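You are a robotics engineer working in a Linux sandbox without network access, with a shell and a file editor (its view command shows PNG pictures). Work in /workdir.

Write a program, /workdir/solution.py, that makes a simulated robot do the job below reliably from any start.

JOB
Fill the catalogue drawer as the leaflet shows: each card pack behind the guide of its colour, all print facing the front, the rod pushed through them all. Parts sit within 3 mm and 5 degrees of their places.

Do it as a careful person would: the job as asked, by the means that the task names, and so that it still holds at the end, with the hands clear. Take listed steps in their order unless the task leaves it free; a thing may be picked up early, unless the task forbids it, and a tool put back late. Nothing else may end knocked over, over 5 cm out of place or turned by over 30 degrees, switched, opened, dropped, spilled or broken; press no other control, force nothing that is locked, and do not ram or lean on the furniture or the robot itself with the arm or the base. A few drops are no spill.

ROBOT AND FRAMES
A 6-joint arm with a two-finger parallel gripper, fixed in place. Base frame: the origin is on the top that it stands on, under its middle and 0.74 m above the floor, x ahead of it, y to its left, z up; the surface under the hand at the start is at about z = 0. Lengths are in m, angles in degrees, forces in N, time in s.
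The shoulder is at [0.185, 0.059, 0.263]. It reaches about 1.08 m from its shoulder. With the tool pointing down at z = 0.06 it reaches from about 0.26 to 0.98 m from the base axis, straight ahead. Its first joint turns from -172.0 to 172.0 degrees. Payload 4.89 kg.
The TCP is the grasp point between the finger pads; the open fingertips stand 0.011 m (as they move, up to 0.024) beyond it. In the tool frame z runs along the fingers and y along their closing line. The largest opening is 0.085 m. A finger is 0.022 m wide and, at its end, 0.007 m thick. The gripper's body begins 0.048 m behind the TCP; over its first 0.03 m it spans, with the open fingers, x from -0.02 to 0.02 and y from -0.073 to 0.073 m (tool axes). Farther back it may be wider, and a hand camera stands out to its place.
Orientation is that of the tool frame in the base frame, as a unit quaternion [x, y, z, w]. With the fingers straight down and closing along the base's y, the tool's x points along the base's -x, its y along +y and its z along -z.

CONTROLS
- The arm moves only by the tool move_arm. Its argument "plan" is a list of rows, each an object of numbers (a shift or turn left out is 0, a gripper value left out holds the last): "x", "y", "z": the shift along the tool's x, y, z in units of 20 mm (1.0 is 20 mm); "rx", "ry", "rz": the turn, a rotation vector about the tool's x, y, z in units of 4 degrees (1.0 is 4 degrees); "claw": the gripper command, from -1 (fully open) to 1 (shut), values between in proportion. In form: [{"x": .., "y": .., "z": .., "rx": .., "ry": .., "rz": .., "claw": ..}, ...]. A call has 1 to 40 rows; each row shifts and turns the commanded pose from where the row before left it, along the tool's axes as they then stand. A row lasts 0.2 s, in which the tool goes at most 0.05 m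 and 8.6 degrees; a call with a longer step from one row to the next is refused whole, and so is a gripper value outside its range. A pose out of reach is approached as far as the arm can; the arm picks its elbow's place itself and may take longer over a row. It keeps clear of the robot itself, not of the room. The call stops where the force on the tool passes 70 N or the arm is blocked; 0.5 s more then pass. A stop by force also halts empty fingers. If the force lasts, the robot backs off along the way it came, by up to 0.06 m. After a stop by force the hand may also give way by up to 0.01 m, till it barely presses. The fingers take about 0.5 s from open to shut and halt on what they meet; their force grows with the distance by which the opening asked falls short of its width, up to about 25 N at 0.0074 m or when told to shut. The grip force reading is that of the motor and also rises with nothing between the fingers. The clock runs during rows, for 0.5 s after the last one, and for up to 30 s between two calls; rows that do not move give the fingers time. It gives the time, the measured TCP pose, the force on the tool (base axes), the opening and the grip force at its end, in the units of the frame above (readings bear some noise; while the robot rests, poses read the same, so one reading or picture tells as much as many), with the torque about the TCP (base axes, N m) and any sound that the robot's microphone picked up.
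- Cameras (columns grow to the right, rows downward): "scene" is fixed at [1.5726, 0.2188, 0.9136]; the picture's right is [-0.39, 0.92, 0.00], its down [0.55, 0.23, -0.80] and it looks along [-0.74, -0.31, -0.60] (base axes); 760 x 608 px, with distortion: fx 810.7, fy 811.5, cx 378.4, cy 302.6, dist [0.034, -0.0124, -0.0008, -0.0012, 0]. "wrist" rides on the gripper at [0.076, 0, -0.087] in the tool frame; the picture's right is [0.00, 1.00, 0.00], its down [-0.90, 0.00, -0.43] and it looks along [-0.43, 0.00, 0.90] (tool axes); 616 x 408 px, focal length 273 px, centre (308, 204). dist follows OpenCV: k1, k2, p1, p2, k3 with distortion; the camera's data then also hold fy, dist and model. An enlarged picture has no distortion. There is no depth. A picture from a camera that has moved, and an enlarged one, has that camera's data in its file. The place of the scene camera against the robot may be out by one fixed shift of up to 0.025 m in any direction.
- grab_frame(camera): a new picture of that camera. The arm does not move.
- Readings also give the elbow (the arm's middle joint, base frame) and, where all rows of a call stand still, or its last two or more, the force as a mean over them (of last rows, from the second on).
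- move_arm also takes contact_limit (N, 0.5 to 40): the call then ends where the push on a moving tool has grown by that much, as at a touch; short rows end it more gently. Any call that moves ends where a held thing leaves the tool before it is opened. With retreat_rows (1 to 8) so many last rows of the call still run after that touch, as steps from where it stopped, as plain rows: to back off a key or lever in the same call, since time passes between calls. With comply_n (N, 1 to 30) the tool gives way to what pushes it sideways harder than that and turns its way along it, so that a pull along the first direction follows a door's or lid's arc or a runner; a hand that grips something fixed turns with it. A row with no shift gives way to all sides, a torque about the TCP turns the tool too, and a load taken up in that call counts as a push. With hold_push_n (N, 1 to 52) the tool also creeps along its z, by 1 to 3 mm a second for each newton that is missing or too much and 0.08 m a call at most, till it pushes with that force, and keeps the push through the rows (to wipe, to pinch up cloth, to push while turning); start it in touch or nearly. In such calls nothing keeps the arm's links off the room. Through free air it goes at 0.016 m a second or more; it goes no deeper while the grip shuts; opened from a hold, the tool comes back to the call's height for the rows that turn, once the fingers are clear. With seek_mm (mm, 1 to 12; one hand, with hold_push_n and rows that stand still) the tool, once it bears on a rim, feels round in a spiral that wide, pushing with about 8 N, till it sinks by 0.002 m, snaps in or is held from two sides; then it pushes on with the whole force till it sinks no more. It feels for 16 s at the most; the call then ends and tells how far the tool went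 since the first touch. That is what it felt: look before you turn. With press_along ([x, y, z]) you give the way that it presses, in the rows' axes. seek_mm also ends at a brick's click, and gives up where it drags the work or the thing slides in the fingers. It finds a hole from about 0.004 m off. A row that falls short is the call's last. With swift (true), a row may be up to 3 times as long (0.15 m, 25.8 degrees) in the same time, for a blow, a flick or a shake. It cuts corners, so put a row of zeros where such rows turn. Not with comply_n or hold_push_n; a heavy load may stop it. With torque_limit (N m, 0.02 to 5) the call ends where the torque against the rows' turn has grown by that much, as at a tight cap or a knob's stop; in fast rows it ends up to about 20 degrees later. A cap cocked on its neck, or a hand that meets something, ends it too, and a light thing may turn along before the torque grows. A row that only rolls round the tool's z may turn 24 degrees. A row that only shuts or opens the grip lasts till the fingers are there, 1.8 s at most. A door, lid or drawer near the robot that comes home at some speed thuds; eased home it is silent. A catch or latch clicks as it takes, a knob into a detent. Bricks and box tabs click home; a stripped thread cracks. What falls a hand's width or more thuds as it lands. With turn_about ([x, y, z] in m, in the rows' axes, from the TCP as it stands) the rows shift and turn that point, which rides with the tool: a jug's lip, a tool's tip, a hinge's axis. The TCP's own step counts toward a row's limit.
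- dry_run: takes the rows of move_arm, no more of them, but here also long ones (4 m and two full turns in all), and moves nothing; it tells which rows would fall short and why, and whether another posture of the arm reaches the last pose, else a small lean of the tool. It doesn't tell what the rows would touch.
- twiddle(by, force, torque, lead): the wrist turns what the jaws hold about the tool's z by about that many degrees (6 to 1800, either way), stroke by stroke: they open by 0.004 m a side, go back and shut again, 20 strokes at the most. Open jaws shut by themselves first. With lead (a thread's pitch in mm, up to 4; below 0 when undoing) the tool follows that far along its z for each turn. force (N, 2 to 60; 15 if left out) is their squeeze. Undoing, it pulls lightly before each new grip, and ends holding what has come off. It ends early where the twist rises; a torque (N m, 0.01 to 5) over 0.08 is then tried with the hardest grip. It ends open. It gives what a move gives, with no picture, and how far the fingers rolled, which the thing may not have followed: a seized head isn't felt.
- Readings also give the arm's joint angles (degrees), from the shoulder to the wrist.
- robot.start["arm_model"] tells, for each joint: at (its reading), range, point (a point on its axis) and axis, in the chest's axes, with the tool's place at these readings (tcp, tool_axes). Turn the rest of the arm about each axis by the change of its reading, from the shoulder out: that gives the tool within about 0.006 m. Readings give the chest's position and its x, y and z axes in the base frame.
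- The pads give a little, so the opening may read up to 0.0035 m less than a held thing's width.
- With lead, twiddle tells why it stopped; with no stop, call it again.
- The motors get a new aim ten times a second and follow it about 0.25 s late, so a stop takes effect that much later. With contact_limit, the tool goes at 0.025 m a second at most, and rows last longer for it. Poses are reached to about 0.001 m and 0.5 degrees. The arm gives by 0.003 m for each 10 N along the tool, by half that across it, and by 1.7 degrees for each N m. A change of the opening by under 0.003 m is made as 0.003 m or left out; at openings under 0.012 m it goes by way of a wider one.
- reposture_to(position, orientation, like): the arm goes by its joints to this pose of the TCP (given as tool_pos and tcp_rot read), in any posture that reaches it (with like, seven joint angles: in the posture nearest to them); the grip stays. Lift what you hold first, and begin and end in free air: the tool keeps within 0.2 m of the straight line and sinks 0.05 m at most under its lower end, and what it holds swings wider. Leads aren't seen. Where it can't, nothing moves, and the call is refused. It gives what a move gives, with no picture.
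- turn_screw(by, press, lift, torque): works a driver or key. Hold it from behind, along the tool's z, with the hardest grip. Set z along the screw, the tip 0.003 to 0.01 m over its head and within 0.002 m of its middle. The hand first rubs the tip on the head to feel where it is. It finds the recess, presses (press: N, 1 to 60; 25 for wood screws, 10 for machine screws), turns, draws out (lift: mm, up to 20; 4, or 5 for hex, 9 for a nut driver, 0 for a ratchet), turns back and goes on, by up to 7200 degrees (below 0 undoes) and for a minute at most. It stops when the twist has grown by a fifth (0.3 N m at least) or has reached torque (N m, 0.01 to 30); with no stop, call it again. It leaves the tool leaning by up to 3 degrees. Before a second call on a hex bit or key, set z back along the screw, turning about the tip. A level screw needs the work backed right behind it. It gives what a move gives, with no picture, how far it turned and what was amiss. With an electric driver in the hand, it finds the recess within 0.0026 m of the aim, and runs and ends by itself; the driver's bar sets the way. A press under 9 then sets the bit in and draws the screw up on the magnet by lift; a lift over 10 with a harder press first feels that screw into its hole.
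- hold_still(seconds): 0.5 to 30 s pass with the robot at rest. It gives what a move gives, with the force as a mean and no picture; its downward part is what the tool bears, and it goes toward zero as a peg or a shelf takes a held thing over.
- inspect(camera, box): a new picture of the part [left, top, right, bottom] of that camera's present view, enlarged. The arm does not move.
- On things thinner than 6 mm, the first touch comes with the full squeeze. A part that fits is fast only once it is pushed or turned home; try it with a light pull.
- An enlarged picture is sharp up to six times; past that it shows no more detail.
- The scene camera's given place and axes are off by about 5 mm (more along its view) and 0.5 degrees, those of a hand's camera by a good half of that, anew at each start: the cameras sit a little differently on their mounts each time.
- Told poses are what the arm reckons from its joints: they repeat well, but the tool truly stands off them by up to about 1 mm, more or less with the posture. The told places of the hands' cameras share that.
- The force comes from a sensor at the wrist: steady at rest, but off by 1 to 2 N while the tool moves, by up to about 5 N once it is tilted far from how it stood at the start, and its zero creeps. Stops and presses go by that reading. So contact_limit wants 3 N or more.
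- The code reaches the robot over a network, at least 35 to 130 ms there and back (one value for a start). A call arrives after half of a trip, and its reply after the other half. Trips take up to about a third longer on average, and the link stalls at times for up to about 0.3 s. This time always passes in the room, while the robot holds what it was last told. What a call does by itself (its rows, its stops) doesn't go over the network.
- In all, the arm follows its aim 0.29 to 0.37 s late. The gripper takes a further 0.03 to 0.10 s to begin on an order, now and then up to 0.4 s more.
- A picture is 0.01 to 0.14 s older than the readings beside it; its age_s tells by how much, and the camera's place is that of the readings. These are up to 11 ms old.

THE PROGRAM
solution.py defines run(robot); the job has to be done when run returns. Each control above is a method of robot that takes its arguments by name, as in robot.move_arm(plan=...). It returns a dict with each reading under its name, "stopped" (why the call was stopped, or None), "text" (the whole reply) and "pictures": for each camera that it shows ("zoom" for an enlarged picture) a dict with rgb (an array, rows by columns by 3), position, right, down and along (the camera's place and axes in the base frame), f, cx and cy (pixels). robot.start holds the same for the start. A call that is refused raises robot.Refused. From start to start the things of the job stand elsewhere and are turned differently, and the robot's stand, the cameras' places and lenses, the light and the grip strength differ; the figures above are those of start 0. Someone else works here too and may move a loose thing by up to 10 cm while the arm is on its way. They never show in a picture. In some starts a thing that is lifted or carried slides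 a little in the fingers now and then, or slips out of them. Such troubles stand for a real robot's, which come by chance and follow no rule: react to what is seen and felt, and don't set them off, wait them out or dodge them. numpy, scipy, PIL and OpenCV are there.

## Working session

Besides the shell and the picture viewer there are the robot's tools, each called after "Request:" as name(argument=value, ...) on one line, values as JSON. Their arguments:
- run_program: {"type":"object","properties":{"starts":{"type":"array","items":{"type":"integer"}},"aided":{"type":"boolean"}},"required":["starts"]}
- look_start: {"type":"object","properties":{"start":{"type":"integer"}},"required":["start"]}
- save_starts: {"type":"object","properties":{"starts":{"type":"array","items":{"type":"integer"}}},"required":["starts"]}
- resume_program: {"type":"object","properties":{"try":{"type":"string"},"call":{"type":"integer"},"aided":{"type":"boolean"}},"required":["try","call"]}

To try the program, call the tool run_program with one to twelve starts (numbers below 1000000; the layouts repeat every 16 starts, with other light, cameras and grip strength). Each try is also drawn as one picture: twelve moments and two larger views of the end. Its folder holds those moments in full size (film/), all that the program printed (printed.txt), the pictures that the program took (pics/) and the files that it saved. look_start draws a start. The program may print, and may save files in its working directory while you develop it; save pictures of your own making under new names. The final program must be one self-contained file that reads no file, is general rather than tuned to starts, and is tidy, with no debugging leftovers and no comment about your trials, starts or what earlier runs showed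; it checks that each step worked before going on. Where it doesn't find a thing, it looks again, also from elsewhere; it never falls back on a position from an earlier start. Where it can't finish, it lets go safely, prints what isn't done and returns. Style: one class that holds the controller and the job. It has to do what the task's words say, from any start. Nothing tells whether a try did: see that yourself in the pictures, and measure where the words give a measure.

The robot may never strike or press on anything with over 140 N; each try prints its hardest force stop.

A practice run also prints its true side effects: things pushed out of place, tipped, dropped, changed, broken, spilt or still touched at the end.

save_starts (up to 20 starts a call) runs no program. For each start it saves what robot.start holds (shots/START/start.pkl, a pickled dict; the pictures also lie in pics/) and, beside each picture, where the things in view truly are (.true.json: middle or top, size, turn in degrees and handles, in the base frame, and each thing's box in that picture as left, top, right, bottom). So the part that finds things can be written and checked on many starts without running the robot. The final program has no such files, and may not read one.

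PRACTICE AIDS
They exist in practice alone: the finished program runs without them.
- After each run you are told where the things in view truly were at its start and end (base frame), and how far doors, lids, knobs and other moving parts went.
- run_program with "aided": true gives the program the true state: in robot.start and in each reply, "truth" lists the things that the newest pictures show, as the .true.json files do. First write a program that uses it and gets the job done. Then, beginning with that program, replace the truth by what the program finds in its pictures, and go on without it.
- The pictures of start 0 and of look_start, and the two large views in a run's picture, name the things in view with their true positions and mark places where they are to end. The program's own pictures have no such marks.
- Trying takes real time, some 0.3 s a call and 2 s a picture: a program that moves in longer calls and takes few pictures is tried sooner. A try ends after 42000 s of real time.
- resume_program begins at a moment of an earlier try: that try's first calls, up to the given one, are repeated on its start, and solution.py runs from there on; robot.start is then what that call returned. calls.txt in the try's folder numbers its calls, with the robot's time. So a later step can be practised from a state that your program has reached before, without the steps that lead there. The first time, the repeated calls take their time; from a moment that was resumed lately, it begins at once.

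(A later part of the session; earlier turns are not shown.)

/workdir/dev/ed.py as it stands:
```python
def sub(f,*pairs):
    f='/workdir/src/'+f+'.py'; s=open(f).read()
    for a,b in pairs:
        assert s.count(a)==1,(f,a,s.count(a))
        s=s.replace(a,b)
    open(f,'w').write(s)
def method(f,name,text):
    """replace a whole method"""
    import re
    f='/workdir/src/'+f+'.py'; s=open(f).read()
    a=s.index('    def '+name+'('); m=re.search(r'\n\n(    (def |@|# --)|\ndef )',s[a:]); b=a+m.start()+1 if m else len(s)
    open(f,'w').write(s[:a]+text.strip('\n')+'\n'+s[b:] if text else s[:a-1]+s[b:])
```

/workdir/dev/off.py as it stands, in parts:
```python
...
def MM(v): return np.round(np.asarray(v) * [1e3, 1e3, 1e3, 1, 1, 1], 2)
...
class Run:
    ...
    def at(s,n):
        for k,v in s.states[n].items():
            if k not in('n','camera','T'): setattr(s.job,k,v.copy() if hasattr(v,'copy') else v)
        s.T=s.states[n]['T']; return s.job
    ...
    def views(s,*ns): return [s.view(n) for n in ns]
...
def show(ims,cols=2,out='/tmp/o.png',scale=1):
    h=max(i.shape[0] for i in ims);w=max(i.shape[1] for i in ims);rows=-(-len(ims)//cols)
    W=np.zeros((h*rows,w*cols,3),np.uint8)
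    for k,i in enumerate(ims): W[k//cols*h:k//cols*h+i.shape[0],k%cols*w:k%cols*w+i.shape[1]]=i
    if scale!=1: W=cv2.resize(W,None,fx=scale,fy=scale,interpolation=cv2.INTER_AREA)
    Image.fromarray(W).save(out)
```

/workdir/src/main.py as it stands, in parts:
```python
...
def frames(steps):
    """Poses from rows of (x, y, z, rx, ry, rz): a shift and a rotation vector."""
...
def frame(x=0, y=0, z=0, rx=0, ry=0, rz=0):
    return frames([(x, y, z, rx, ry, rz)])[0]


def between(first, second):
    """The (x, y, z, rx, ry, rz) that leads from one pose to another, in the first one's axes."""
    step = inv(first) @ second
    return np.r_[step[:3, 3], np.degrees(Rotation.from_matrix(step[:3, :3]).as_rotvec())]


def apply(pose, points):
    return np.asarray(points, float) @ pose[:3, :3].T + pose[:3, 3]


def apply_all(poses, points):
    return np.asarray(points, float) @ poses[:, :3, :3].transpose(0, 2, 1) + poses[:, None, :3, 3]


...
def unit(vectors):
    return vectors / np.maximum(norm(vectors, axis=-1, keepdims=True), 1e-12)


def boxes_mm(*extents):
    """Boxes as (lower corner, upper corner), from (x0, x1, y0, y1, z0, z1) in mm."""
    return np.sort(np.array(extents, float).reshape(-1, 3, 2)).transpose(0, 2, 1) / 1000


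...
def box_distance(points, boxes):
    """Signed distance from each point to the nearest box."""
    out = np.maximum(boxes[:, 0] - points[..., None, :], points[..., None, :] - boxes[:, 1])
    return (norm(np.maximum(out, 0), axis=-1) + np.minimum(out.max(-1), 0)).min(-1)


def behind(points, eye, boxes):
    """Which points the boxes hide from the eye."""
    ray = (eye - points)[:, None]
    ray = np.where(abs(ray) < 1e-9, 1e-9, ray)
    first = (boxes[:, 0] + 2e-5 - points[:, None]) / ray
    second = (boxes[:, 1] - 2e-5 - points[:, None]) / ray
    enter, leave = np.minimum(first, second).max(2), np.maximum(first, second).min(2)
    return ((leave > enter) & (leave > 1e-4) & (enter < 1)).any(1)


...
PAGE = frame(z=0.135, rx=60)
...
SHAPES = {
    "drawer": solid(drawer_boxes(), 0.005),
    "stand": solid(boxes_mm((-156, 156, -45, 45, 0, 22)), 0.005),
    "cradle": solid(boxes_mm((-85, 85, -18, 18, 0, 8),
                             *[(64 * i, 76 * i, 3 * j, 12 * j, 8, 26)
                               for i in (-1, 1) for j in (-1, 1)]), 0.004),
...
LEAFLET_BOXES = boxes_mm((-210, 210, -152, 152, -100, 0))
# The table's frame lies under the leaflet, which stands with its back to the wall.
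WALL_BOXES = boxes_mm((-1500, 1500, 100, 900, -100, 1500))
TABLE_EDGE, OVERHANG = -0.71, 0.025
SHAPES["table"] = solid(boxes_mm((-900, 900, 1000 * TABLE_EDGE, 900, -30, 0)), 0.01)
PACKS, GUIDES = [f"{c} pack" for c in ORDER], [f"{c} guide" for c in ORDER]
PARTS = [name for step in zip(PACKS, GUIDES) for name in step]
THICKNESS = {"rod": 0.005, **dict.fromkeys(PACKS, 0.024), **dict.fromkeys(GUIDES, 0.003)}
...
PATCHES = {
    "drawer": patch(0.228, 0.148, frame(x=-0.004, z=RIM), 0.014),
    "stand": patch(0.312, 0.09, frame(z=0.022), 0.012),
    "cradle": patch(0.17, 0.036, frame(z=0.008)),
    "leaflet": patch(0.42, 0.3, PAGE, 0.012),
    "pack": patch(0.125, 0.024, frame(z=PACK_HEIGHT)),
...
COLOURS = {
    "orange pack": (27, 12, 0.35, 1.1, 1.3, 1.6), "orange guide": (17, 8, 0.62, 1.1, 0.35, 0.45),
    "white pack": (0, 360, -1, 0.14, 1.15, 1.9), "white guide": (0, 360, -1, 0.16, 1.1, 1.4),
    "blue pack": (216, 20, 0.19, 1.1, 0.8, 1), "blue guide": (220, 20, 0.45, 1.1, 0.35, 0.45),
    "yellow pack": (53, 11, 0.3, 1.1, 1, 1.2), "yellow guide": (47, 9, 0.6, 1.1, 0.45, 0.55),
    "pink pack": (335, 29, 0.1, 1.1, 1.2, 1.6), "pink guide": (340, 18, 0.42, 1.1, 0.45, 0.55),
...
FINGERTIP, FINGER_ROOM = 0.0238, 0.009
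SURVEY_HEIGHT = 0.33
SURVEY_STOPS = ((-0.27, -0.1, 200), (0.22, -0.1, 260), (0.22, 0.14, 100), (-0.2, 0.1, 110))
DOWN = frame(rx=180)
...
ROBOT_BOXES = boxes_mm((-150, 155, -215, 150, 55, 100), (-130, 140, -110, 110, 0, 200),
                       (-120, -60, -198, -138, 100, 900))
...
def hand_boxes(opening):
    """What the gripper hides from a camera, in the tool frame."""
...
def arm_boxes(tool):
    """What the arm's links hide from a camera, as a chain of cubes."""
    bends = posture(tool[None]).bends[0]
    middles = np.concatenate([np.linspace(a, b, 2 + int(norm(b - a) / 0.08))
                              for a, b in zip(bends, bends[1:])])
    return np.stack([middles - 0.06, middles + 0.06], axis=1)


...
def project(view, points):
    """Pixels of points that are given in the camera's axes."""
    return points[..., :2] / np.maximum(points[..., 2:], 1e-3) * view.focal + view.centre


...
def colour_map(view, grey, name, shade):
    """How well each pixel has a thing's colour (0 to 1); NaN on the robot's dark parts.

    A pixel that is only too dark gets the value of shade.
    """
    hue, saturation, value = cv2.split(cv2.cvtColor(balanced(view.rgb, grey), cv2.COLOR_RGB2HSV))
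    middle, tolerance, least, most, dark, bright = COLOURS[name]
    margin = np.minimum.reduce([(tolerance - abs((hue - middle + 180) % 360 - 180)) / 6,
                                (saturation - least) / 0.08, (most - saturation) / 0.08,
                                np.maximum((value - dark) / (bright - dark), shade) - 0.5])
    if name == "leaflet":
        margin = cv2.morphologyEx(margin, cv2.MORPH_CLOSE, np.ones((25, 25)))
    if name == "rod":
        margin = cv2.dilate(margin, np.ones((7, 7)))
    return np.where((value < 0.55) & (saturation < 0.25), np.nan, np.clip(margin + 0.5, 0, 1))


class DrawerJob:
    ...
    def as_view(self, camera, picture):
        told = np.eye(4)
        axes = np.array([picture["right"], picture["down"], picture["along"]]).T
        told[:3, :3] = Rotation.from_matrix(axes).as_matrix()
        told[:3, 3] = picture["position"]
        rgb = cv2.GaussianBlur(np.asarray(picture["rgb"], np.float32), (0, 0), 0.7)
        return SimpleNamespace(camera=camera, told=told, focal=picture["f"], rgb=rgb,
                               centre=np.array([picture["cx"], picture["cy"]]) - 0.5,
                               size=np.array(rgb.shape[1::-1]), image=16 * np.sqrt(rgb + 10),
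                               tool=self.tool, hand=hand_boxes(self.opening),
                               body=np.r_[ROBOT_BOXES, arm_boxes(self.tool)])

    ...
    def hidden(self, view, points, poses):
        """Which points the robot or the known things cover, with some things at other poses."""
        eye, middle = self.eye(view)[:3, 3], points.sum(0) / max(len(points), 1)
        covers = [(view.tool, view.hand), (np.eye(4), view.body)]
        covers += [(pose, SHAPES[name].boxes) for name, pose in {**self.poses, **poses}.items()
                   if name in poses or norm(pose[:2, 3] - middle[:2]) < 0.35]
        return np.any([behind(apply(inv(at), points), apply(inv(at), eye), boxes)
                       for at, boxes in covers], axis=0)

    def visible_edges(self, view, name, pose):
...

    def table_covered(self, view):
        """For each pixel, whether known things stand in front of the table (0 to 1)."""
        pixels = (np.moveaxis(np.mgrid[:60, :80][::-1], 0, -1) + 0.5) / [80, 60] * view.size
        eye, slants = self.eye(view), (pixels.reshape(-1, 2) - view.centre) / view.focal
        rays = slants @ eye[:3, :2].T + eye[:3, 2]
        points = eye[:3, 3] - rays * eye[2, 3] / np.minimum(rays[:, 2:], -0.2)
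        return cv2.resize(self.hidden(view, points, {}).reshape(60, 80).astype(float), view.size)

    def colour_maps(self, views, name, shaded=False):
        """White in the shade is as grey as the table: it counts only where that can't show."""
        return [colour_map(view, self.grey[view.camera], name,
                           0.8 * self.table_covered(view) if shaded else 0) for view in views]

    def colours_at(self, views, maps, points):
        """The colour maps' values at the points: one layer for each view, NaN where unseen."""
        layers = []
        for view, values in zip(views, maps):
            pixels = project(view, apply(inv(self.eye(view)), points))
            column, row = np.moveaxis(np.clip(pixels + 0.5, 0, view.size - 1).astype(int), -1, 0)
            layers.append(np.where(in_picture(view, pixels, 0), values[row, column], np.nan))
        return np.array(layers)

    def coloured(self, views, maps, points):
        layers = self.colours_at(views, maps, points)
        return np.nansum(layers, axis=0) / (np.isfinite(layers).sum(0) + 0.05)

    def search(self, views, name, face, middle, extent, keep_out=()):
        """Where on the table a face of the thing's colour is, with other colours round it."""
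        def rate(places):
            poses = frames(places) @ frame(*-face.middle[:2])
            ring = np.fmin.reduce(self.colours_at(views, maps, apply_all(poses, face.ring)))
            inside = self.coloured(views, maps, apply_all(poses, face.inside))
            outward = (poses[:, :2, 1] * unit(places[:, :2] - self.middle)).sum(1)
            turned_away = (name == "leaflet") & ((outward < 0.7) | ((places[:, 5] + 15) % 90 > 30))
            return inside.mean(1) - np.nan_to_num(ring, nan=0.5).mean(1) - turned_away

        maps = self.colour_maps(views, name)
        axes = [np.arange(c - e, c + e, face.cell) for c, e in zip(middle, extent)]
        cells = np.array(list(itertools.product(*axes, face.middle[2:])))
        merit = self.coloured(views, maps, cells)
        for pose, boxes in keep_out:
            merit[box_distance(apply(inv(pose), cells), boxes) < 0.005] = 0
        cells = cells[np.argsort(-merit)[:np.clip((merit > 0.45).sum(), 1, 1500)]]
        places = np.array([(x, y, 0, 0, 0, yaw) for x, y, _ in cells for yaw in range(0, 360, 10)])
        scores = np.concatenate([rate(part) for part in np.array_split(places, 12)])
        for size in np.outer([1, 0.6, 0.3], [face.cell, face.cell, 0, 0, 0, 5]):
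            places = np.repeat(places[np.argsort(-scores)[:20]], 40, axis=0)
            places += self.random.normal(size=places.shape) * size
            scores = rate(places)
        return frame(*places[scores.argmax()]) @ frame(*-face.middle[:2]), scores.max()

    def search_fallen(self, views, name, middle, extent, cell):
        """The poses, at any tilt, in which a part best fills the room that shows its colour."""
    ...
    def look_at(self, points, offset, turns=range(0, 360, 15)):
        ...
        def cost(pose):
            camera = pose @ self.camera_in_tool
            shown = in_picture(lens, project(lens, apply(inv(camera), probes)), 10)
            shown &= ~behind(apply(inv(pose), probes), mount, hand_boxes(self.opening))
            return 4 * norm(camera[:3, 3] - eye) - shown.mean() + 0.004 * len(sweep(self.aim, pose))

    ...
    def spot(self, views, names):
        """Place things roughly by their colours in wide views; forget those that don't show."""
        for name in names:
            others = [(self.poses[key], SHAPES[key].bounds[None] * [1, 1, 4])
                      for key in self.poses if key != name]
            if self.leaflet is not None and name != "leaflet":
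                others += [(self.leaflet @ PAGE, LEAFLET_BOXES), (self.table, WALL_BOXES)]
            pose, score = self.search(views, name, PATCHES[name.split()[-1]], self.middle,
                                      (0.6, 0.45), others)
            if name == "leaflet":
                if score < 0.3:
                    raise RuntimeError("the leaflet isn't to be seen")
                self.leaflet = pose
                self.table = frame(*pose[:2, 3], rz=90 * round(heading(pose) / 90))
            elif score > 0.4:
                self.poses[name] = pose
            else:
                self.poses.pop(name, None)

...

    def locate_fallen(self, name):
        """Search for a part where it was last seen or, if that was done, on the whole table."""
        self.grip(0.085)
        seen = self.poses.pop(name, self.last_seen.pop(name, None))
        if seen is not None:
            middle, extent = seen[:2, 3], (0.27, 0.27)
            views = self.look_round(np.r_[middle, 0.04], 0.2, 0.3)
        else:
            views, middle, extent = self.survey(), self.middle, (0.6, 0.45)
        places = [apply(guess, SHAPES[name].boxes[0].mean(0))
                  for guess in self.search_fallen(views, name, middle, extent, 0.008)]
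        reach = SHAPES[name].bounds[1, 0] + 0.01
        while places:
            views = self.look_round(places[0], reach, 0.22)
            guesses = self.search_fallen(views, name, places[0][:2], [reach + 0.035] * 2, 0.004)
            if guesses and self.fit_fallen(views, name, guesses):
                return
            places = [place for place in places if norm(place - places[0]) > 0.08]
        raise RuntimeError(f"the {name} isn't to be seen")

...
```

```bash
cd /workdir && grep -E "^search |^calib" runs/083_start127/log.txt | cut -c1-170; n=$(grep -n "^> file_part \['white pack" runs/083_start127/log.txt | head -1 | cut -d: -f1); tail -n +$n runs/083_start127/log.txt | grep -v "^  #" | cut -c1-170 | awk '/^measure/{c++; if(c>3)next} !/^measure/{c=0} {print}' | head -42; echo; grep -E "^search (white|blue)" runs/075_start233/log.txt runs/083_start458/log.txt | cut -c1-170
```

```text
search drawer score 0.95 at [ 494.4  -282.99    0.  ] ERR [-16.6   2.    0. ] yaw 2.5 tilt 0 cpu 0.2
calibrate wrist pics [13, 15, 17, 19] mount [-1.17  1.85 -3.88 -0.11 -0.57 -0.02] ERR [ 0.3 -0.5 -0. ] yaw 0.2 tilt 0 cpu 7.7
calibrate scene pics [20] mount [18.06 -6.81  0.84 -0.04 -0.64  0.33] ERR [ 0.3 -0.5 -0. ] yaw 0.2 tilt 0 cpu 0.9
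search leaflet score 0.72 at [ 419.85 -551.67    0.  ] ERR [-1.8 -4.7 -0. ] yaw 1.0 tilt 0 cpu 0.3
search stand score 0.95 at [ 207.05 -299.85    0.  ] ERR [6.  5.1 0. ] yaw 174.1 tilt 0 cpu 0.3
search cradle score 0.89 at [289.12 -87.5    0.  ] ERR [-4.9 -3.5 -0. ] yaw -0.6 tilt 0 cpu 0.3
search orange pack score 0.54 at [ 882.22 -294.53    0.  ] ERR [ 0.2 -1.5 -0.5] yaw 179.7 tilt 0 cpu 0.2
search white pack score 0.77 at [ 435.57 -512.65    0.  ] ERR [-306.4 -399.7   -0.5] yaw 28.8 tilt 0 cpu 0.9
search blue pack score 0.98 at [ 837.69 -504.08    0.  ] ERR [-4.3  3.9 -0.5] yaw 1.5 tilt 0 cpu 0.9
search yellow pack score 0.67 at [ 798.34 -373.73    0.  ] ERR [ 1.3  2.3 -0.5] yaw -0.6 tilt 0 cpu 0.3
search pink pack score 0.82 at [ 892.09 -217.07    0.  ] ERR [-5.9  0.9 -0.5] yaw -179.1 tilt 0 cpu 0.3
search green pack score 0.98 at [ 720.68 -295.86    0.  ] ERR [ 0.7 -0.9 -0.5] yaw 0.1 tilt 0 cpu 0.4
> file_part ['white pack'] (after call 90)
> locate_pack ['white pack'] (after call 90)
measure0 white pack pics [92, 94] match 0.24 moved [ 0.16 -0.02 -0.03  0.01  0.01 -0.08] ERR [-306.6 -399.6   -0.5] yaw 28.7 tilt 0 cpu 0.0
measure white pack pics [92, 94] match 0.41 moved [-3.74 -7.39 -0.07  0.03  0.01  8.46] ERR [-301.6 -392.9   -0.6] yaw 37.3 tilt 0 cpu 0.1
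measure white pack pics [92, 94] match 0.42 moved [-3.46 -7.55 -1.09  0.08  0.06  8.59] ERR [-301.8 -392.7   -1.6] yaw 37.4 tilt 0 cpu 0.2
! locate_pack: RuntimeError("the white pack isn't where it was")
! file_part: RuntimeError("the white pack isn't where it was")
> file_part ['white pack'] (after call 95)
> locate_fallen ['white pack'] (after call 95)
search_fallen white pack n 5 ERR [-305.4 -376.6   47.3] yaw -137.7 tilt 0 cpu 0.9
search_fallen white pack n 5 ERR [-314.2 -384.8   57.6] yaw 34.6 tilt 0 cpu 1.1
> fit_fallen ['white pack'] (after call 110)
measure0 white pack pics [105, 107, 109, 110] match 0.22 moved [-0.15  0.2  -0.14  0.39  0.01  0.03] ERR [-314.1 -384.9   57.8] yaw 34.6 tilt 0 cpu 0.0
measure white pack pics [105, 107, 109, 110] match 0.41 moved [ -3.77 -19.45  18.49   7.74   1.49   0.56] ERR [-308.1 -397.3   30.4] yaw 34.7 tilt 0 cpu 0.3
measure white pack pics [105, 107, 109, 110] match 0.41 moved [  6.7    8.75  10.53 -12.99   1.87   0.97] ERR [-323.  -404.    56.2] yaw 34.2 tilt 0 cpu 0.4
< fit_fallen False
search_fallen white pack n 0  cpu 0.8
! locate_fallen: RuntimeError("the white pack isn't to be seen")
! file_part: RuntimeError("the white pack isn't to be seen")
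> file_part ['white pack'] (after call 118)
> locate_fallen ['white pack'] (after call 118)
> survey [] (after call 119)
search_fallen white pack n 5 ERR [ 316.2 -198.4   71.5] yaw -132.8 tilt 0 cpu 3.4
search_fallen white pack n 0  cpu 1.7
! locate_fallen: RuntimeError("the white pack isn't to be seen")
! file_part: RuntimeError("the white pack isn't to be seen")
> file_part ['white pack'] (after call 138)
> locate_fallen ['white pack'] (after call 138)
> survey [] (after call 139)
search_fallen white pack n 5 ERR [ 315.6 -182.6   71.3] yaw 45.9 tilt 0 cpu 3.9
search_fallen white pack n 1 ERR [359.2 -82.   39. ] yaw 137.7 tilt 0 cpu 1.7
> fit_fallen ['white pack'] (after call 157)
measure0 white pack pics [152, 154, 156, 157] match 0.11 moved [ 1.22  0.89 -0.16  2.23 -1.    1.29] ERR [359.9 -82.4  38.8] yaw 136.0 tilt 0 cpu 0.0
measure white pack pics [152, 154, 156, 157] match 0.19 moved [-2.74  2.65 -8.5  -6.71 -0.   -0.43] ERR [356.5 -83.   50.2] yaw 138.1 tilt 0 cpu 0.1
measure white pack pics [152, 154, 156, 157] match 0.18 moved [-4.72 -2.49  5.19  0.81 -4.03 -6.5 ] ERR [357.8 -76.8  46.8] yaw 133.3 tilt 0 cpu 0.1
< fit_fallen False
! locate_fallen: RuntimeError("the white pack isn't to be seen")
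! file_part: RuntimeError("the white pack isn't to be seen")
> file_part ['white pack'] (after call 158)
> locate_fallen ['white pack'] (after call 158)
> survey [] (after call 159)
search_fallen white pack n 5 ERR [-313.6 -372.2   42.6] yaw -121.5 tilt 0 cpu 3.6

runs/075_start233/log.txt:search white pack score 0.69 at [ 588.87 -557.21    0.  ] ERR [ -67.1 -401.2   -0.5] yaw -63.3 tilt 0 cpu 0.8
runs/075_start233/log.txt:search blue pack score 0.91 at [ 888.06 -488.48    0.  ] ERR [ 2.1  2.5 -0.5] yaw -0.5 tilt 0 cpu 1.0
runs/083_start458/log.txt:search white pack score 0.88 at [ 648.67 -185.66    0.  ] ERR [-0.3 -0.7 -0.5] yaw -179.8 tilt 0 cpu 0.9
runs/083_start458/log.txt:search blue pack score 0.73 at [254.58  32.95   0.  ] ERR [-565.4  564.    -0.5] yaw 13.1 tilt 0 cpu 0.9
```

```bash
cd /workdir/dev && python3 - <<'E'
from off import *
R=Run('083_start127'); ns=sorted(R.states)[:5]; print(ns); j=R.at(22)
V=R.views(*ns)
print(j.middle, j.grey)
M=j.colour_maps(V,'white pack')
ims=[]
for v,m in zip(V,M):
    a=v.raw; b=np.dstack([np.nan_to_num(m,nan=0)*255]*2+[np.nan_to_num(m,nan=.5)*255]).astype(np.uint8)
    ims+= [cv2.resize(a,(616,408)),cv2.resize(b,(616,408))]
show(ims,cols=4,scale=.65)
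E
```

```text
[4, 6, 8, 10, 11]
[ 0.42 -0.27] {'wrist': array([114.84, 107.98, 107.04], dtype=float32), 'scene': array([86.7 , 84.76, 87.86], dtype=float32)}
```

View /tmp/o.png

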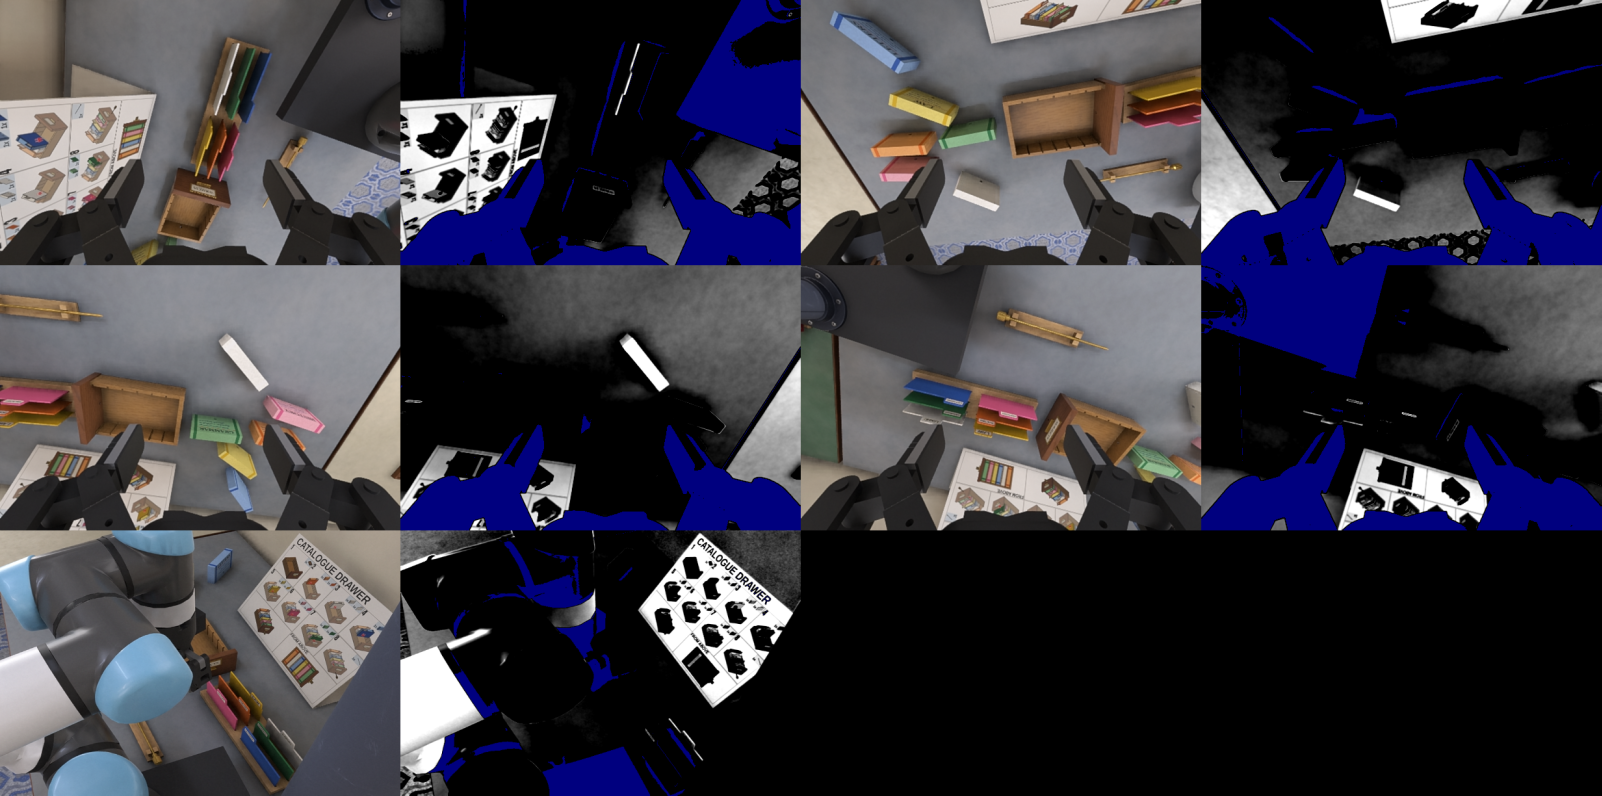

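```bash
cd /workdir/dev && cat > t9.py <<'E'
from off import *
import multiprocessing as mp
def one(d):
    R=Run(d.split('/')[-1]); ns=sorted(R.states)
    if R.states[ns[4]]['camera']!='scene': return R.start,'skip'
    j=R.at(ns[10]); V=R.views(*ns[:5]); out=[]
    j.poses={'drawer':j.poses['drawer']}; j.leaflet=None
    sc={}; orig=j.search
    def spy(views,name,*a): r=orig(views,name,*a); sc[name]=r; return r
    j.search=spy; j.spot(V,["leaflet", "stand", "cradle", *PACKS]); first=dict(sc)
    for name in ["leaflet","stand","cradle",*PACKS]:
        p,s=first[name]; e=norm((p-R.true[name])[:2,3])*1e3 if name in R.true else -1
        t=f"{name[:2]} {s:.2f}"+('!!%d'%e if e>22 else '')
        if name in('white pack','blue pack'):
            keep=dict(j.poses); j.poses['white guide']=p; SH=SHAPES['white guide']; SHAPES['white guide']=SimpleNamespace(bounds=np.array([[-.1,-.06,0],[.1,.06,.1]]),boxes=SH.boxes)
            j.spot(V,[name]); t+=f"/{sc[name][1]:.2f}"; j.poses=keep; SHAPES['white guide']=SH
        out.append(t)
    return R.start,' '.join(out)
if __name__=='__main__':
    with mp.Pool(2) as p:
        for r in p.imap(one,sorted(glob.glob('/workdir/runs/'+sys.argv[1]))): print(*r,flush=True)
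E
OMP_NUM_THREADS=1 timeout 280 python3 t9.py '0[78][35]_*' > /tmp/before.txt
python3 - <<'E'
from ed import *
sub('a',('''def behind(points, eye, boxes):
    """Which points the boxes hide from the eye."""
    ray = (eye - points)[:, None]
    ray = np.where(abs(ray) < 1e-9, 1e-9, ray)
    first = (boxes[:, 0] + 2e-5 - points[:, None]) / ray
    second = (boxes[:, 1] - 2e-5 - points[:, None]) / ray
    enter, leave = np.minimum(first, second).max(2), np.maximum(first, second).min(2)
    return ((leave > enter) & (leave > 1e-4) & (enter < 1)).any(1)
''','''def behind(points, eye, covers):
    """Which points are hidden from the eye by the covers, each given as (pose, boxes)."""
    hidden = np.zeros(len(points), bool)
    for pose, boxes in covers:
        local = apply(inv(pose), points)[:, None]
        ray = apply(inv(pose), eye) - local
        ray = np.where(abs(ray) < 1e-9, 1e-9, ray)
        first, second = (boxes[:, 0] + 2e-5 - local) / ray, (boxes[:, 1] - 2e-5 - local) / ray
        enter, leave = np.minimum(first, second).max(2), np.maximum(first, second).min(2)
        hidden |= ((leave > enter) & (leave > 1e-4) & (enter < 1)).any(1)
    return hidden
'''),
('''                               tool=self.tool, hand=hand_boxes(self.opening),
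                               body=np.r_[ROBOT_BOXES, arm_boxes(self.tool)])''','''                               hand=(self.tool, hand_boxes(self.opening)),
                               arm=(np.eye(4), arm_boxes(self.tool)))'''),
('''        eye, middle = self.eye(view)[:3, 3], points.sum(0) / max(len(points), 1)
        covers = [(view.tool, view.hand), (np.eye(4), view.body)]
''','''        middle = points.sum(0) / max(len(points), 1)
        covers = [view.hand, view.arm, (np.eye(4), ROBOT_BOXES)]
'''),
('''        return np.any([behind(apply(inv(at), points), apply(inv(at), eye), boxes)
                       for at, boxes in covers], axis=0)
''','''        return behind(points, self.eye(view)[:3, 3], covers)
'''),
('''    def search(self, views, name, face, middle, extent, keep_out=()):''','''    def search(self, views, name, middle, extent):'''),
('''        maps = self.colour_maps(views, name)
        axes =''','''        face, maps = PATCHES[name.split()[-1]], self.colour_maps(views, name)
        axes ='''),
('''        for pose, boxes in keep_out:
''','''        others = [(pose, SHAPES[key].bounds[None] * [1, 1, 4])
                  for key, pose in self.poses.items() if key != name]
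        if self.leaflet is not None and name != "leaflet":
            others += [(self.leaflet @ PAGE, LEAFLET_BOXES), (self.table, WALL_BOXES)]
        for pose, boxes in others:
'''))
method('a','table_covered','''
    def covered(self, view, covers):
        """For each pixel, whether one of the covers stands in front of the table (0 to 1)."""
        pixels = (np.moveaxis(np.mgrid[:60, :80][::-1], 0, -1) + 0.5) / [80, 60] * view.size
        eye, slants = self.eye(view), (pixels.reshape(-1, 2) - view.centre) / view.focal
        rays = slants @ eye[:3, :2].T + eye[:3, 2]
        points = eye[:3, 3] - rays * eye[2, 3] / np.minimum(rays[:, 2:], -0.2)
        hidden = behind(points, eye[:3, 3], covers)
        return cv2.resize(hidden.reshape(60, 80).astype(float), view.size)
''')
method('a','colour_maps','''
    def colour_maps(self, views, name, shaded=False):
        """A colour map of each view, with NaN on the arm and, for white things, on the leaflet.

        White in the shade is as grey as the table: it counts only where that can't show.
        """
        known = [(pose, SHAPES[key].boxes) for key, pose in self.poses.items()]
        page = [(self.leaflet @ PAGE, 1.08 * LEAFLET_BOXES)] if "white" in name else []
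        maps = []
        for view in views:
            shade = 0.8 * self.covered(view, known) if shaded else 0
            values = colour_map(view, self.grey[view.camera], name, shade)
            maps.append(np.where(self.covered(view, [view.arm, *page]) > 0, np.nan, values))
        return maps
''')
sub('b',('''            shown &= ~behind(apply(inv(pose), probes), mount, hand_boxes(self.opening))''','''            shown &= ~behind(probes, camera[:3, 3], [(pose, hand_boxes(self.opening))])'''),
('''            others = [(self.poses[key], SHAPES[key].bounds[None] * [1, 1, 4])
                      for key in self.poses if key != name]
            if self.leaflet is not None and name != "leaflet":
                others += [(self.leaflet @ PAGE, LEAFLET_BOXES), (self.table, WALL_BOXES)]
            pose, score = self.search(views, name, PATCHES[name.split()[-1]], self.middle,
                                      (0.6, 0.45), others)
''','''            pose, score = self.search(views, name, self.middle, WORK_AREA)
'''))
sub('a',('SURVEY_HEIGHT = 0.33\n','WORK_AREA, SURVEY_HEIGHT = (0.6, 0.45), 0.33\n'))
sub('d',('''    def locate_fallen(self, name):''','''    def guess_poses(self, views, name, middle, extent, cell):
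        """Likely poses of a part; a pack that still stands is best told by its top."""
        guesses = self.search_fallen(views, name, middle, extent, cell)
        if name in PACKS:
            standing, score = self.search(views, name, middle, extent)
            if score > 0.55:
                guesses.insert(0, standing)
        return guesses

    def locate_fallen(self, name):'''),
('self.middle, (0.6, 0.45)','self.middle, WORK_AREA'),
('for guess in self.search_fallen(views','for guess in self.guess_poses(views'),
('guesses = self.search_fallen(views, name, places','guesses = self.guess_poses(views, name, places'))
E
OMP_NUM_THREADS=1 timeout 280 python3 t9.py '0[78][35]_*' > /tmp/after.txt; paste -d'\n' /tmp/before.txt /tmp/after.txt | awk 'NR%2==1{b=$11" "$13} NR%2==0{print $0, "  before:", b}'
```

```text
213 le 0.59 st 0.94 cr 0.97 or 0.97 wh 0.98/0.47 bl 0.99/0.64 ye 0.98 pi 0.98 gr 0.99   before: 0.98/0.72 0.99/0.64
214 le 0.54 st 0.86 cr 0.92 or 0.88 wh 0.85/0.38 bl 0.89/0.64 ye 0.85 pi 0.85 gr 0.91   before: 0.85/0.72 0.89/0.64
215 le 0.65 st 0.98 cr 0.99 or 0.98 wh 0.99/0.38 bl 0.98/0.81 ye 0.99 pi 0.98 gr 0.99   before: 0.99/0.83 0.98/0.81
216 le 0.58 st 0.95 cr 0.97 or 0.86 wh 0.96/0.42 bl 0.98/0.66 ye 0.99 pi 0.98 gr 0.99   before: 0.96/0.71 0.98/0.66
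217 le 0.50 st 0.95 cr 0.97 or 0.91 wh 0.90/0.28 bl 0.98/0.59 ye 0.96 pi 0.98 gr 0.98   before: 0.90/0.63 0.98/0.59
218 le 0.68 st 0.97 cr 0.96 or 0.98 wh 0.99/0.41 bl 0.98/0.41 ye 0.98 pi 0.98 gr 0.99   before: 0.99/0.84 0.98/0.50
219 le 0.53 st 0.92 cr 0.90 or 0.78 wh 0.83/0.47 bl 0.89/0.60 ye 0.88 pi 0.79 gr 0.84   before: 0.83/0.73 0.89/0.70
220 le 0.59 st 0.94 cr 0.99 or 0.71 wh 0.79/0.39 bl 0.97/0.64 ye 0.99 pi 0.78 gr 0.99   before: 0.79/0.62 0.97/0.64
221 le 0.64 st 0.96 cr 0.98 or 0.97 wh 0.99/0.44 bl 0.98/0.60 ye 0.99 pi 0.98 gr 0.99   before: 0.99/0.77 0.98/0.60
222 le 0.64 st 0.91 cr 0.99 or 0.99 wh 0.97/0.77 bl 0.91/0.84 ye 0.99 pi 0.98 gr 0.99   before: 0.97/0.78 0.91/0.84
223 le 0.59 st 0.81 cr 0.99 or 0.99 wh 0.90/0.48 bl 0.80/0.65 ye 0.97 pi 0.99 gr 0.94   before: 0.90/0.80 0.80/0.65
224 le 0.55 st 0.94 cr 0.99 or 0.99 wh 0.95/0.47 bl 0.98/0.60 ye 0.99 pi 0.98 gr 0.99   before: 0.95/0.81 0.98/0.61
213 le 0.59 st 0.75!!626 cr 0.97 or 0.50!!50 wh 0.98/0.49 bl 0.99/0.79 ye 0.65!!29 pi 0.98 gr 0.63!!41   before: 0.98/0.72 0.99/0.79
219 le 0.58 st 0.90 cr 0.99 or 0.95 wh 0.87/0.46 bl 0.98/0.64 ye 0.99 pi 0.98 gr 0.97   before: 0.87/0.65 0.98/0.73
225 le 0.63 st 0.89 cr 0.98 or 0.97 wh 0.93/0.46 bl 0.99/0.63 ye 0.99 pi 0.98 gr 0.90   before: 0.93/0.78 0.99/0.63
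226 le 0.55 st 0.87 cr 0.99 or 0.99 wh 0.98/0.45 bl 0.98/0.67 ye 0.97 pi 0.98 gr 0.98   before: 0.98/0.73 0.98/0.67
227 le 0.50 st 0.82 cr 0.99 or 0.98 wh 0.89/0.42 bl 0.99/0.79 ye 0.98 pi 0.96 gr 0.99   before: 0.89/0.61 0.99/0.79
228 le 0.60 st 0.93 cr 0.99 or 0.98 wh 0.90/0.33 bl 0.85/0.65 ye 0.98 pi 0.99 gr 0.99   before: 0.90/0.76 0.85/0.65
229 le 0.56 st 0.94 cr 0.99 or 0.98 wh 0.98/0.46 bl 0.99/0.86 ye 0.99 pi 0.98 gr 0.96   before: 0.98/0.72 0.99/0.86
230 le 0.64 st 0.78 cr 0.97 or 0.99 wh 0.89/0.62 bl 0.96/0.81 ye 0.99 pi 0.98 gr 0.99   before: 0.89/0.78 0.96/0.81
231 le 0.43 st 0.93 cr 0.98 or 0.99 wh 0.99/0.51 bl 0.99/0.87 ye 0.99 pi 0.98 gr 0.97   before: 0.99/0.72 0.99/0.89
232 le 0.59 st 0.94 cr 0.97 or 0.87 wh 0.93/0.40 bl 0.98/0.53 ye 0.99 pi 0.98 gr 0.99   before: 0.93/0.74 0.98/0.53
233 le 0.63 st 0.91 cr 0.98 or 0.98 wh 0.61/0.49 bl 0.91/0.57 ye 0.86 pi 0.98 gr 0.99   before: 0.69!!407/0.75 0.91/0.57
234 le 0.32 st 0.91 cr 0.93 or 0.88 wh 0.98/0.48 bl 0.98/0.59 ye 0.89 pi 0.98 gr 0.99   before: 0.80/0.71 0.98/0.65
127 le 0.71 st 0.94 cr 0.95 or 0.87 wh 0.96/0.34 bl 0.98/0.49 ye 0.98 pi 0.79!!23 gr 0.98   before: 0.73!!496/0.71 0.98/0.71
234 le 0.32 st 0.91 cr 0.93 or 0.87 wh 0.98/0.48 bl 0.98/0.56 ye 0.89 pi 0.98 gr 0.99   before: 0.80/0.71 0.98/0.65
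444 le 0.42 st 0.85 cr 0.98 or 0.98 wh 0.92/0.36 bl 0.82/0.61 ye 0.98 pi 0.82 gr 0.99   before: 0.77/0.64 0.82/0.70
   before: 0.88/0.73 0.72!!798/0.66
   before: 0.99/0.83 0.97/0.68multiprocessing.pool.RemoteTraceback: 
"""
Traceback (most recent call last):
  File "/workdir/dev/t9.py", line 10, in one
    j.search=spy; j.spot(V,["leaflet", "stand", "cradle", *PACKS]); first=dict(sc)
                  ~~~~~~^^^^^^^^^^^^^^^^^^^^^^^^^^^^^^^^^^^^^^^^^^
  File "/workdir/src/main.py", line 946, in spot
    raise RuntimeError("the leaflet isn't to be seen")
RuntimeError: the leaflet isn't to be seen
"""

The above exception was the direct cause of the following exception:

Traceback (most recent call last):
  File "/workdir/dev/t9.py", line 21, in <module>
    for r in p.imap(one,sorted(glob.glob('/workdir/runs/'+sys.argv[1]))): print(*r,flush=True)
             ~~~~~~^^^^^^^^^^^^^^^^^^^^^^^^^^^^^^^^^^^^^^^^^^^^^^^^^^^^^
RuntimeError: the leaflet isn't to be seen
```

```bash
cd /workdir/dev && cut -d' ' -f1,3 /tmp/before.txt | tr '\n' ' '; python3 - <<'E'
from off import *
ims=[]
for d in ('083_start458','075_start231'):
    R=Run(d); ns=sorted(R.states)[:5]; j=R.at(sorted(R.states)[10])
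    V=R.views(*ns); M=j.colour_maps(V,'leaflet'); L=R.true['leaflet']; face=PATCHES['leaflet']
    print(d, MM(between(L,j.leaflet)), j.coloured(V,M,apply(L,face.inside)).mean(), np.fmin.reduce(j.colours_at(V,M,apply(L,face.ring))))
    for v,m in zip(V,M):
        b=np.dstack([np.nan_to_num(m,nan=0)*255]*2+[np.nan_to_num(m,nan=.5)*255]).astype(np.uint8)
        b=np.ascontiguousarray((b*.55+v.raw*.45).astype(np.uint8))
        for pts,c in ((face.inside,(0,255,0)),(face.ring,(255,0,0))):
            for p in project(v,apply(inv(j.eye(v))@L,pts)):
                if abs(p).max()<2000: cv2.circle(b,tuple(int(x) for x in p),4,c,-1)
        ims.append(cv2.resize(b,(616,408)))
    j.poses['white guide']=j.poses['blue pack']=R.true['blue pack']; SH=SHAPES['white guide'];SHAPES['white guide']=SimpleNamespace(bounds=np.array([[-.1,-.06,0],[.1,.06,.1]]),boxes=SH.boxes)
    p,s=j.search(V,'blue pack',j.middle,WORK_AREA); print(p[:2,3],s);SHAPES['white guide']=SH
show(ims,cols=5,scale=.55)
E
```

```text
213 0.59 214 0.54 215 0.65 216 0.58 217 0.50 218 0.68 219 0.53 220 0.59 221 0.64 222 0.64 223 0.59 224 0.55 213 0.59 219 0.58 225 0.63 226 0.55 227 0.50 228 0.60 229 0.56 230 0.64 231 0.43 232 0.59 233 0.63 234 0.42 127 0.71 234 0.41 444 0.42 458 0.41!!24 469 0.68 083_start458 [-10.08   6.83   0.     0.     0.    -0.71] 0.3737106981584753 [ 0. nan  0. nan  0. nan  0. nan  0. nan  0. nan  0.  0.  0.  0.  0.  0.  0.  0.  0.  0. nan  0.]
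[0.3  0.03] 0.5509446324810148
075_start231 [ 1.43  8.7   0.    0.    0.   -2.84] 0.5644400315448665 [0.    nan 0.   0.36 0.   0.46 0.   0.47 0.   0.48 0.   0.47 0.   0.49 0.   0.   0.   0.   0.   0.   0.   0.    nan 0.42]
[ 0.08 -0.37] 0.8897955634938468
```

View /tmp/o.png

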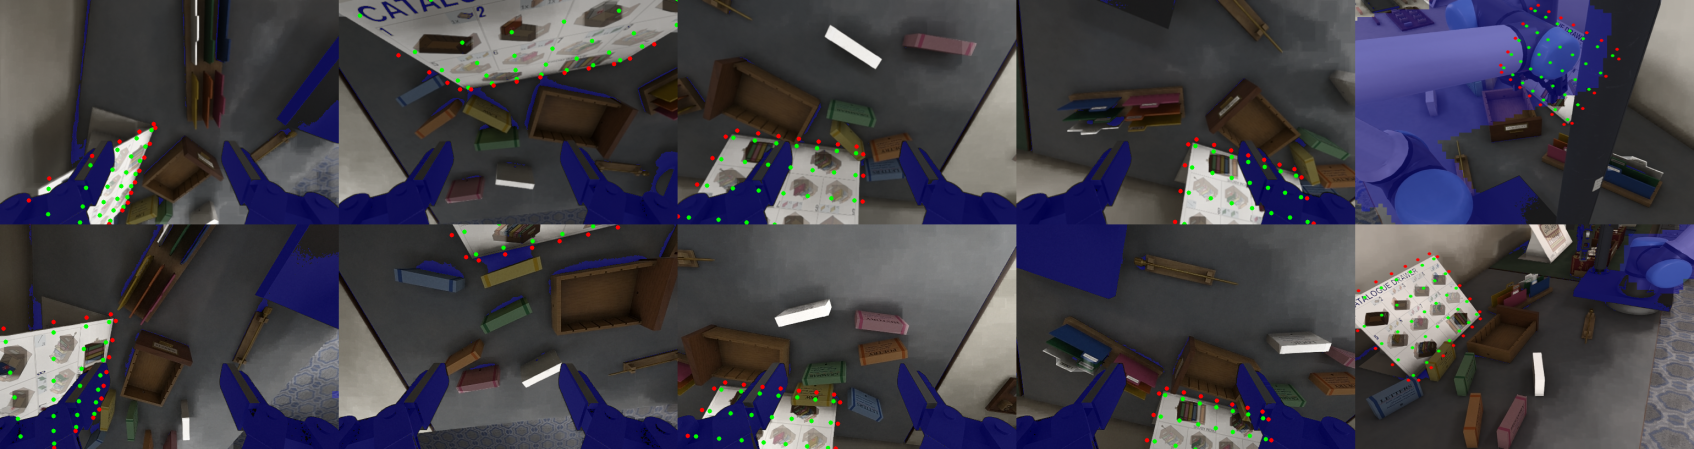

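```bash
cd /workdir/dev && python3 - <<'E'
from ed import *
method('a','search','''
    def search(self, views, name, middle, extent):
        """Where on the table a face of the thing's colour is, with other colours round it."""
        def vacant(points):
            return np.all([box_distance(apply(inv(pose), points), boxes) > 0.005
                           for pose, boxes in others], axis=0)

        def rate(places):
            poses = frames(places) @ frame(*-face.middle[:2])
            ring = np.fmin.reduce(self.colours_at(views, maps, apply_all(poses, face.ring)))
            inside = self.coloured(views, maps, apply_all(poses, face.inside)).mean(1)
            inside *= vacant(places[:, :3] + face.middle * [0, 0, 1])
            outward = (poses[:, :2, 1] * unit(places[:, :2] - self.middle)).sum(1)
            turned_away = (name == "leaflet") & ((outward < 0.7) | ((places[:, 5] + 15) % 90 > 30))
            return inside - np.nan_to_num(ring, nan=0.5).mean(1) - turned_away

        face, maps = PATCHES[name.split()[-1]], self.colour_maps(views, name)
        others = [(pose, SHAPES[key].bounds[None] * [1, 1, 4])
                  for key, pose in self.poses.items() if key != name]
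        if self.leaflet is not None and name != "leaflet":
            others += [(self.leaflet @ PAGE, LEAFLET_BOXES), (self.table, OFF_TABLE)]
        axes = [np.arange(c - e, c + e, face.cell) for c, e in zip(middle, extent)]
        cells = np.array(list(itertools.product(*axes, face.middle[2:])))
        merit = self.coloured(views, maps, cells) * vacant(cells)
        cells = cells[np.argsort(-merit)[:np.clip((merit > 0.45).sum(), 1, 1500)]]
        places = np.array([(x, y, 0, 0, 0, yaw) for x, y, _ in cells for yaw in range(0, 360, 10)])
        scores = np.concatenate([rate(part) for part in np.array_split(places, 12)])
        for size in np.outer([1, 0.6, 0.3], [face.cell, face.cell, 0, 0, 0, 5]):
            places = np.repeat(places[np.argsort(-scores)[:20]], 40, axis=0)
            places += self.random.normal(size=places.shape) * size
            scores = rate(places)
        return frame(*places[scores.argmax()]) @ frame(*-face.middle[:2]), scores.max()
''')
sub('a',('''WALL_BOXES = boxes_mm((-1500, 1500, 100, 900, -100, 1500))
TABLE_EDGE, OVERHANG = -0.71, 0.025
''','''TABLE_EDGE, OVERHANG = -0.71, 0.025
WALL_BOXES = boxes_mm((-1500, 1500, 100, 900, -100, 1500))
OFF_TABLE = np.r_[WALL_BOXES, boxes_mm((-1500, 1500, -1500, 1000 * TABLE_EDGE, -100, 1500))]
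'''),('np.ones((25, 25))','np.ones((KK, KK))'))
E
cat > t10.py <<'E'
from off import *
import multiprocessing as mp
def one(d):
    R=Run(d.split('/')[-1]); ns=sorted(R.states)
    j=R.at(ns[10]); V=R.views(*ns[:5]); out=[]
    j.poses={'drawer':j.poses['drawer']}; j.leaflet=None
    for k,lo,hi in ((25,1.25,2),(45,1.25,2),(65,1.25,2),(45,1.2,1.7),(65,1.2,1.7)):
        main.KK=k; COLOURS['leaflet']=(0,360,-1,.11,lo,hi)
        p,s=j.search(V,'leaflet',j.middle,WORK_AREA); e=MM(between(R.true['leaflet'],p)); out.append((s,abs(e[0]),abs(e[1]),abs(e[5])))
    return out
if __name__=='__main__':
    with mp.Pool(2) as p: r=np.array(p.map(one,sorted(glob.glob('/workdir/runs/'+sys.argv[1]))))
    print(np.c_[r[:,:,0].min(0),r.mean(0),r.max(0)[:,1:]])
E
OMP_NUM_THREADS=1 timeout 500 python3 t10.py '0[78][35]_*'; grep -c "> get_bearings" ../runs/075_start213/log.txt; grep -E "^search|^calib" ../runs/075_start213/log.txt | cut -c1-130
```

```text
[[ 0.29  0.56  5.07  8.1   1.69 10.78 33.11 10.09]
 [ 0.34  0.57  4.3   9.64  1.37 11.85 19.6   6.22]
 [ 0.34  0.55  6.74 11.19  1.89 78.42 45.82  8.32]
 [ 0.53  0.65  5.02  9.45  1.7  11.3  19.28  6.72]
 [ 0.52  0.63  4.48  8.48  1.32 12.39 16.26  4.01]]
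1
search drawer score 0.99 at [ 472.22 -336.43    0.  ] ERR [-13.8  -6.4   0. ] yaw -1.9 tilt 0 cpu 0.3
calibrate wrist pics [13, 15, 17, 19] mount [ 3.26  0.38  6.47 -0.16  0.49  0.22] ERR [-0.4  0.2  0.1] yaw 0.2 tilt 0 cpu 8.7
calibrate scene pics [20] mount [ 9.2  -6.93 27.52 -0.24  0.11 -0.14] ERR [-0.4  0.2  0.1] yaw 0.2 tilt 0 cpu 1.3
search leaflet score 0.58 at [ 473.58 -586.65    0.  ] ERR [-9.4 -6.6 -0. ] yaw -0.9 tilt 0 cpu 0.4
search stand score 0.88 at [ 181.92 -354.52    0.  ] ERR [-0.1 -3.5  0. ] yaw 179.8 tilt 0 cpu 0.4
search cradle score 0.97 at [ 344.38 -124.09    0.  ] ERR [-5.6  1.9  0. ] yaw -178.6 tilt 0 cpu 0.5
search orange pack score 0.97 at [ 897.49 -322.26    0.  ] ERR [ 0.5  1.7 -0.5] yaw -179.7 tilt 0 cpu 0.3
search white pack score 0.98 at [ 719.37 -239.2     0.  ] ERR [ 2.4  1.8 -0.5] yaw 179.1 tilt 0 cpu 0.9
search blue pack score 0.99 at [ 888.99 -499.63    0.  ] ERR [ 1.   0.4 -0.5] yaw -1.8 tilt 0 cpu 0.9
search yellow pack score 0.98 at [ 733.09 -412.3     0.  ] ERR [-2.9 -0.3 -0.5] yaw 179.6 tilt 0 cpu 0.3
search pink pack score 0.98 at [ 830.33 -147.58    0.  ] ERR [ 2.3 -0.6 -0.5] yaw 0.9 tilt 0 cpu 0.3
search green pack score 0.99 at [ 752.   -359.02    0.  ] ERR [-0.  -0.  -0.5] yaw -177.5 tilt 0 cpu 0.5
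```

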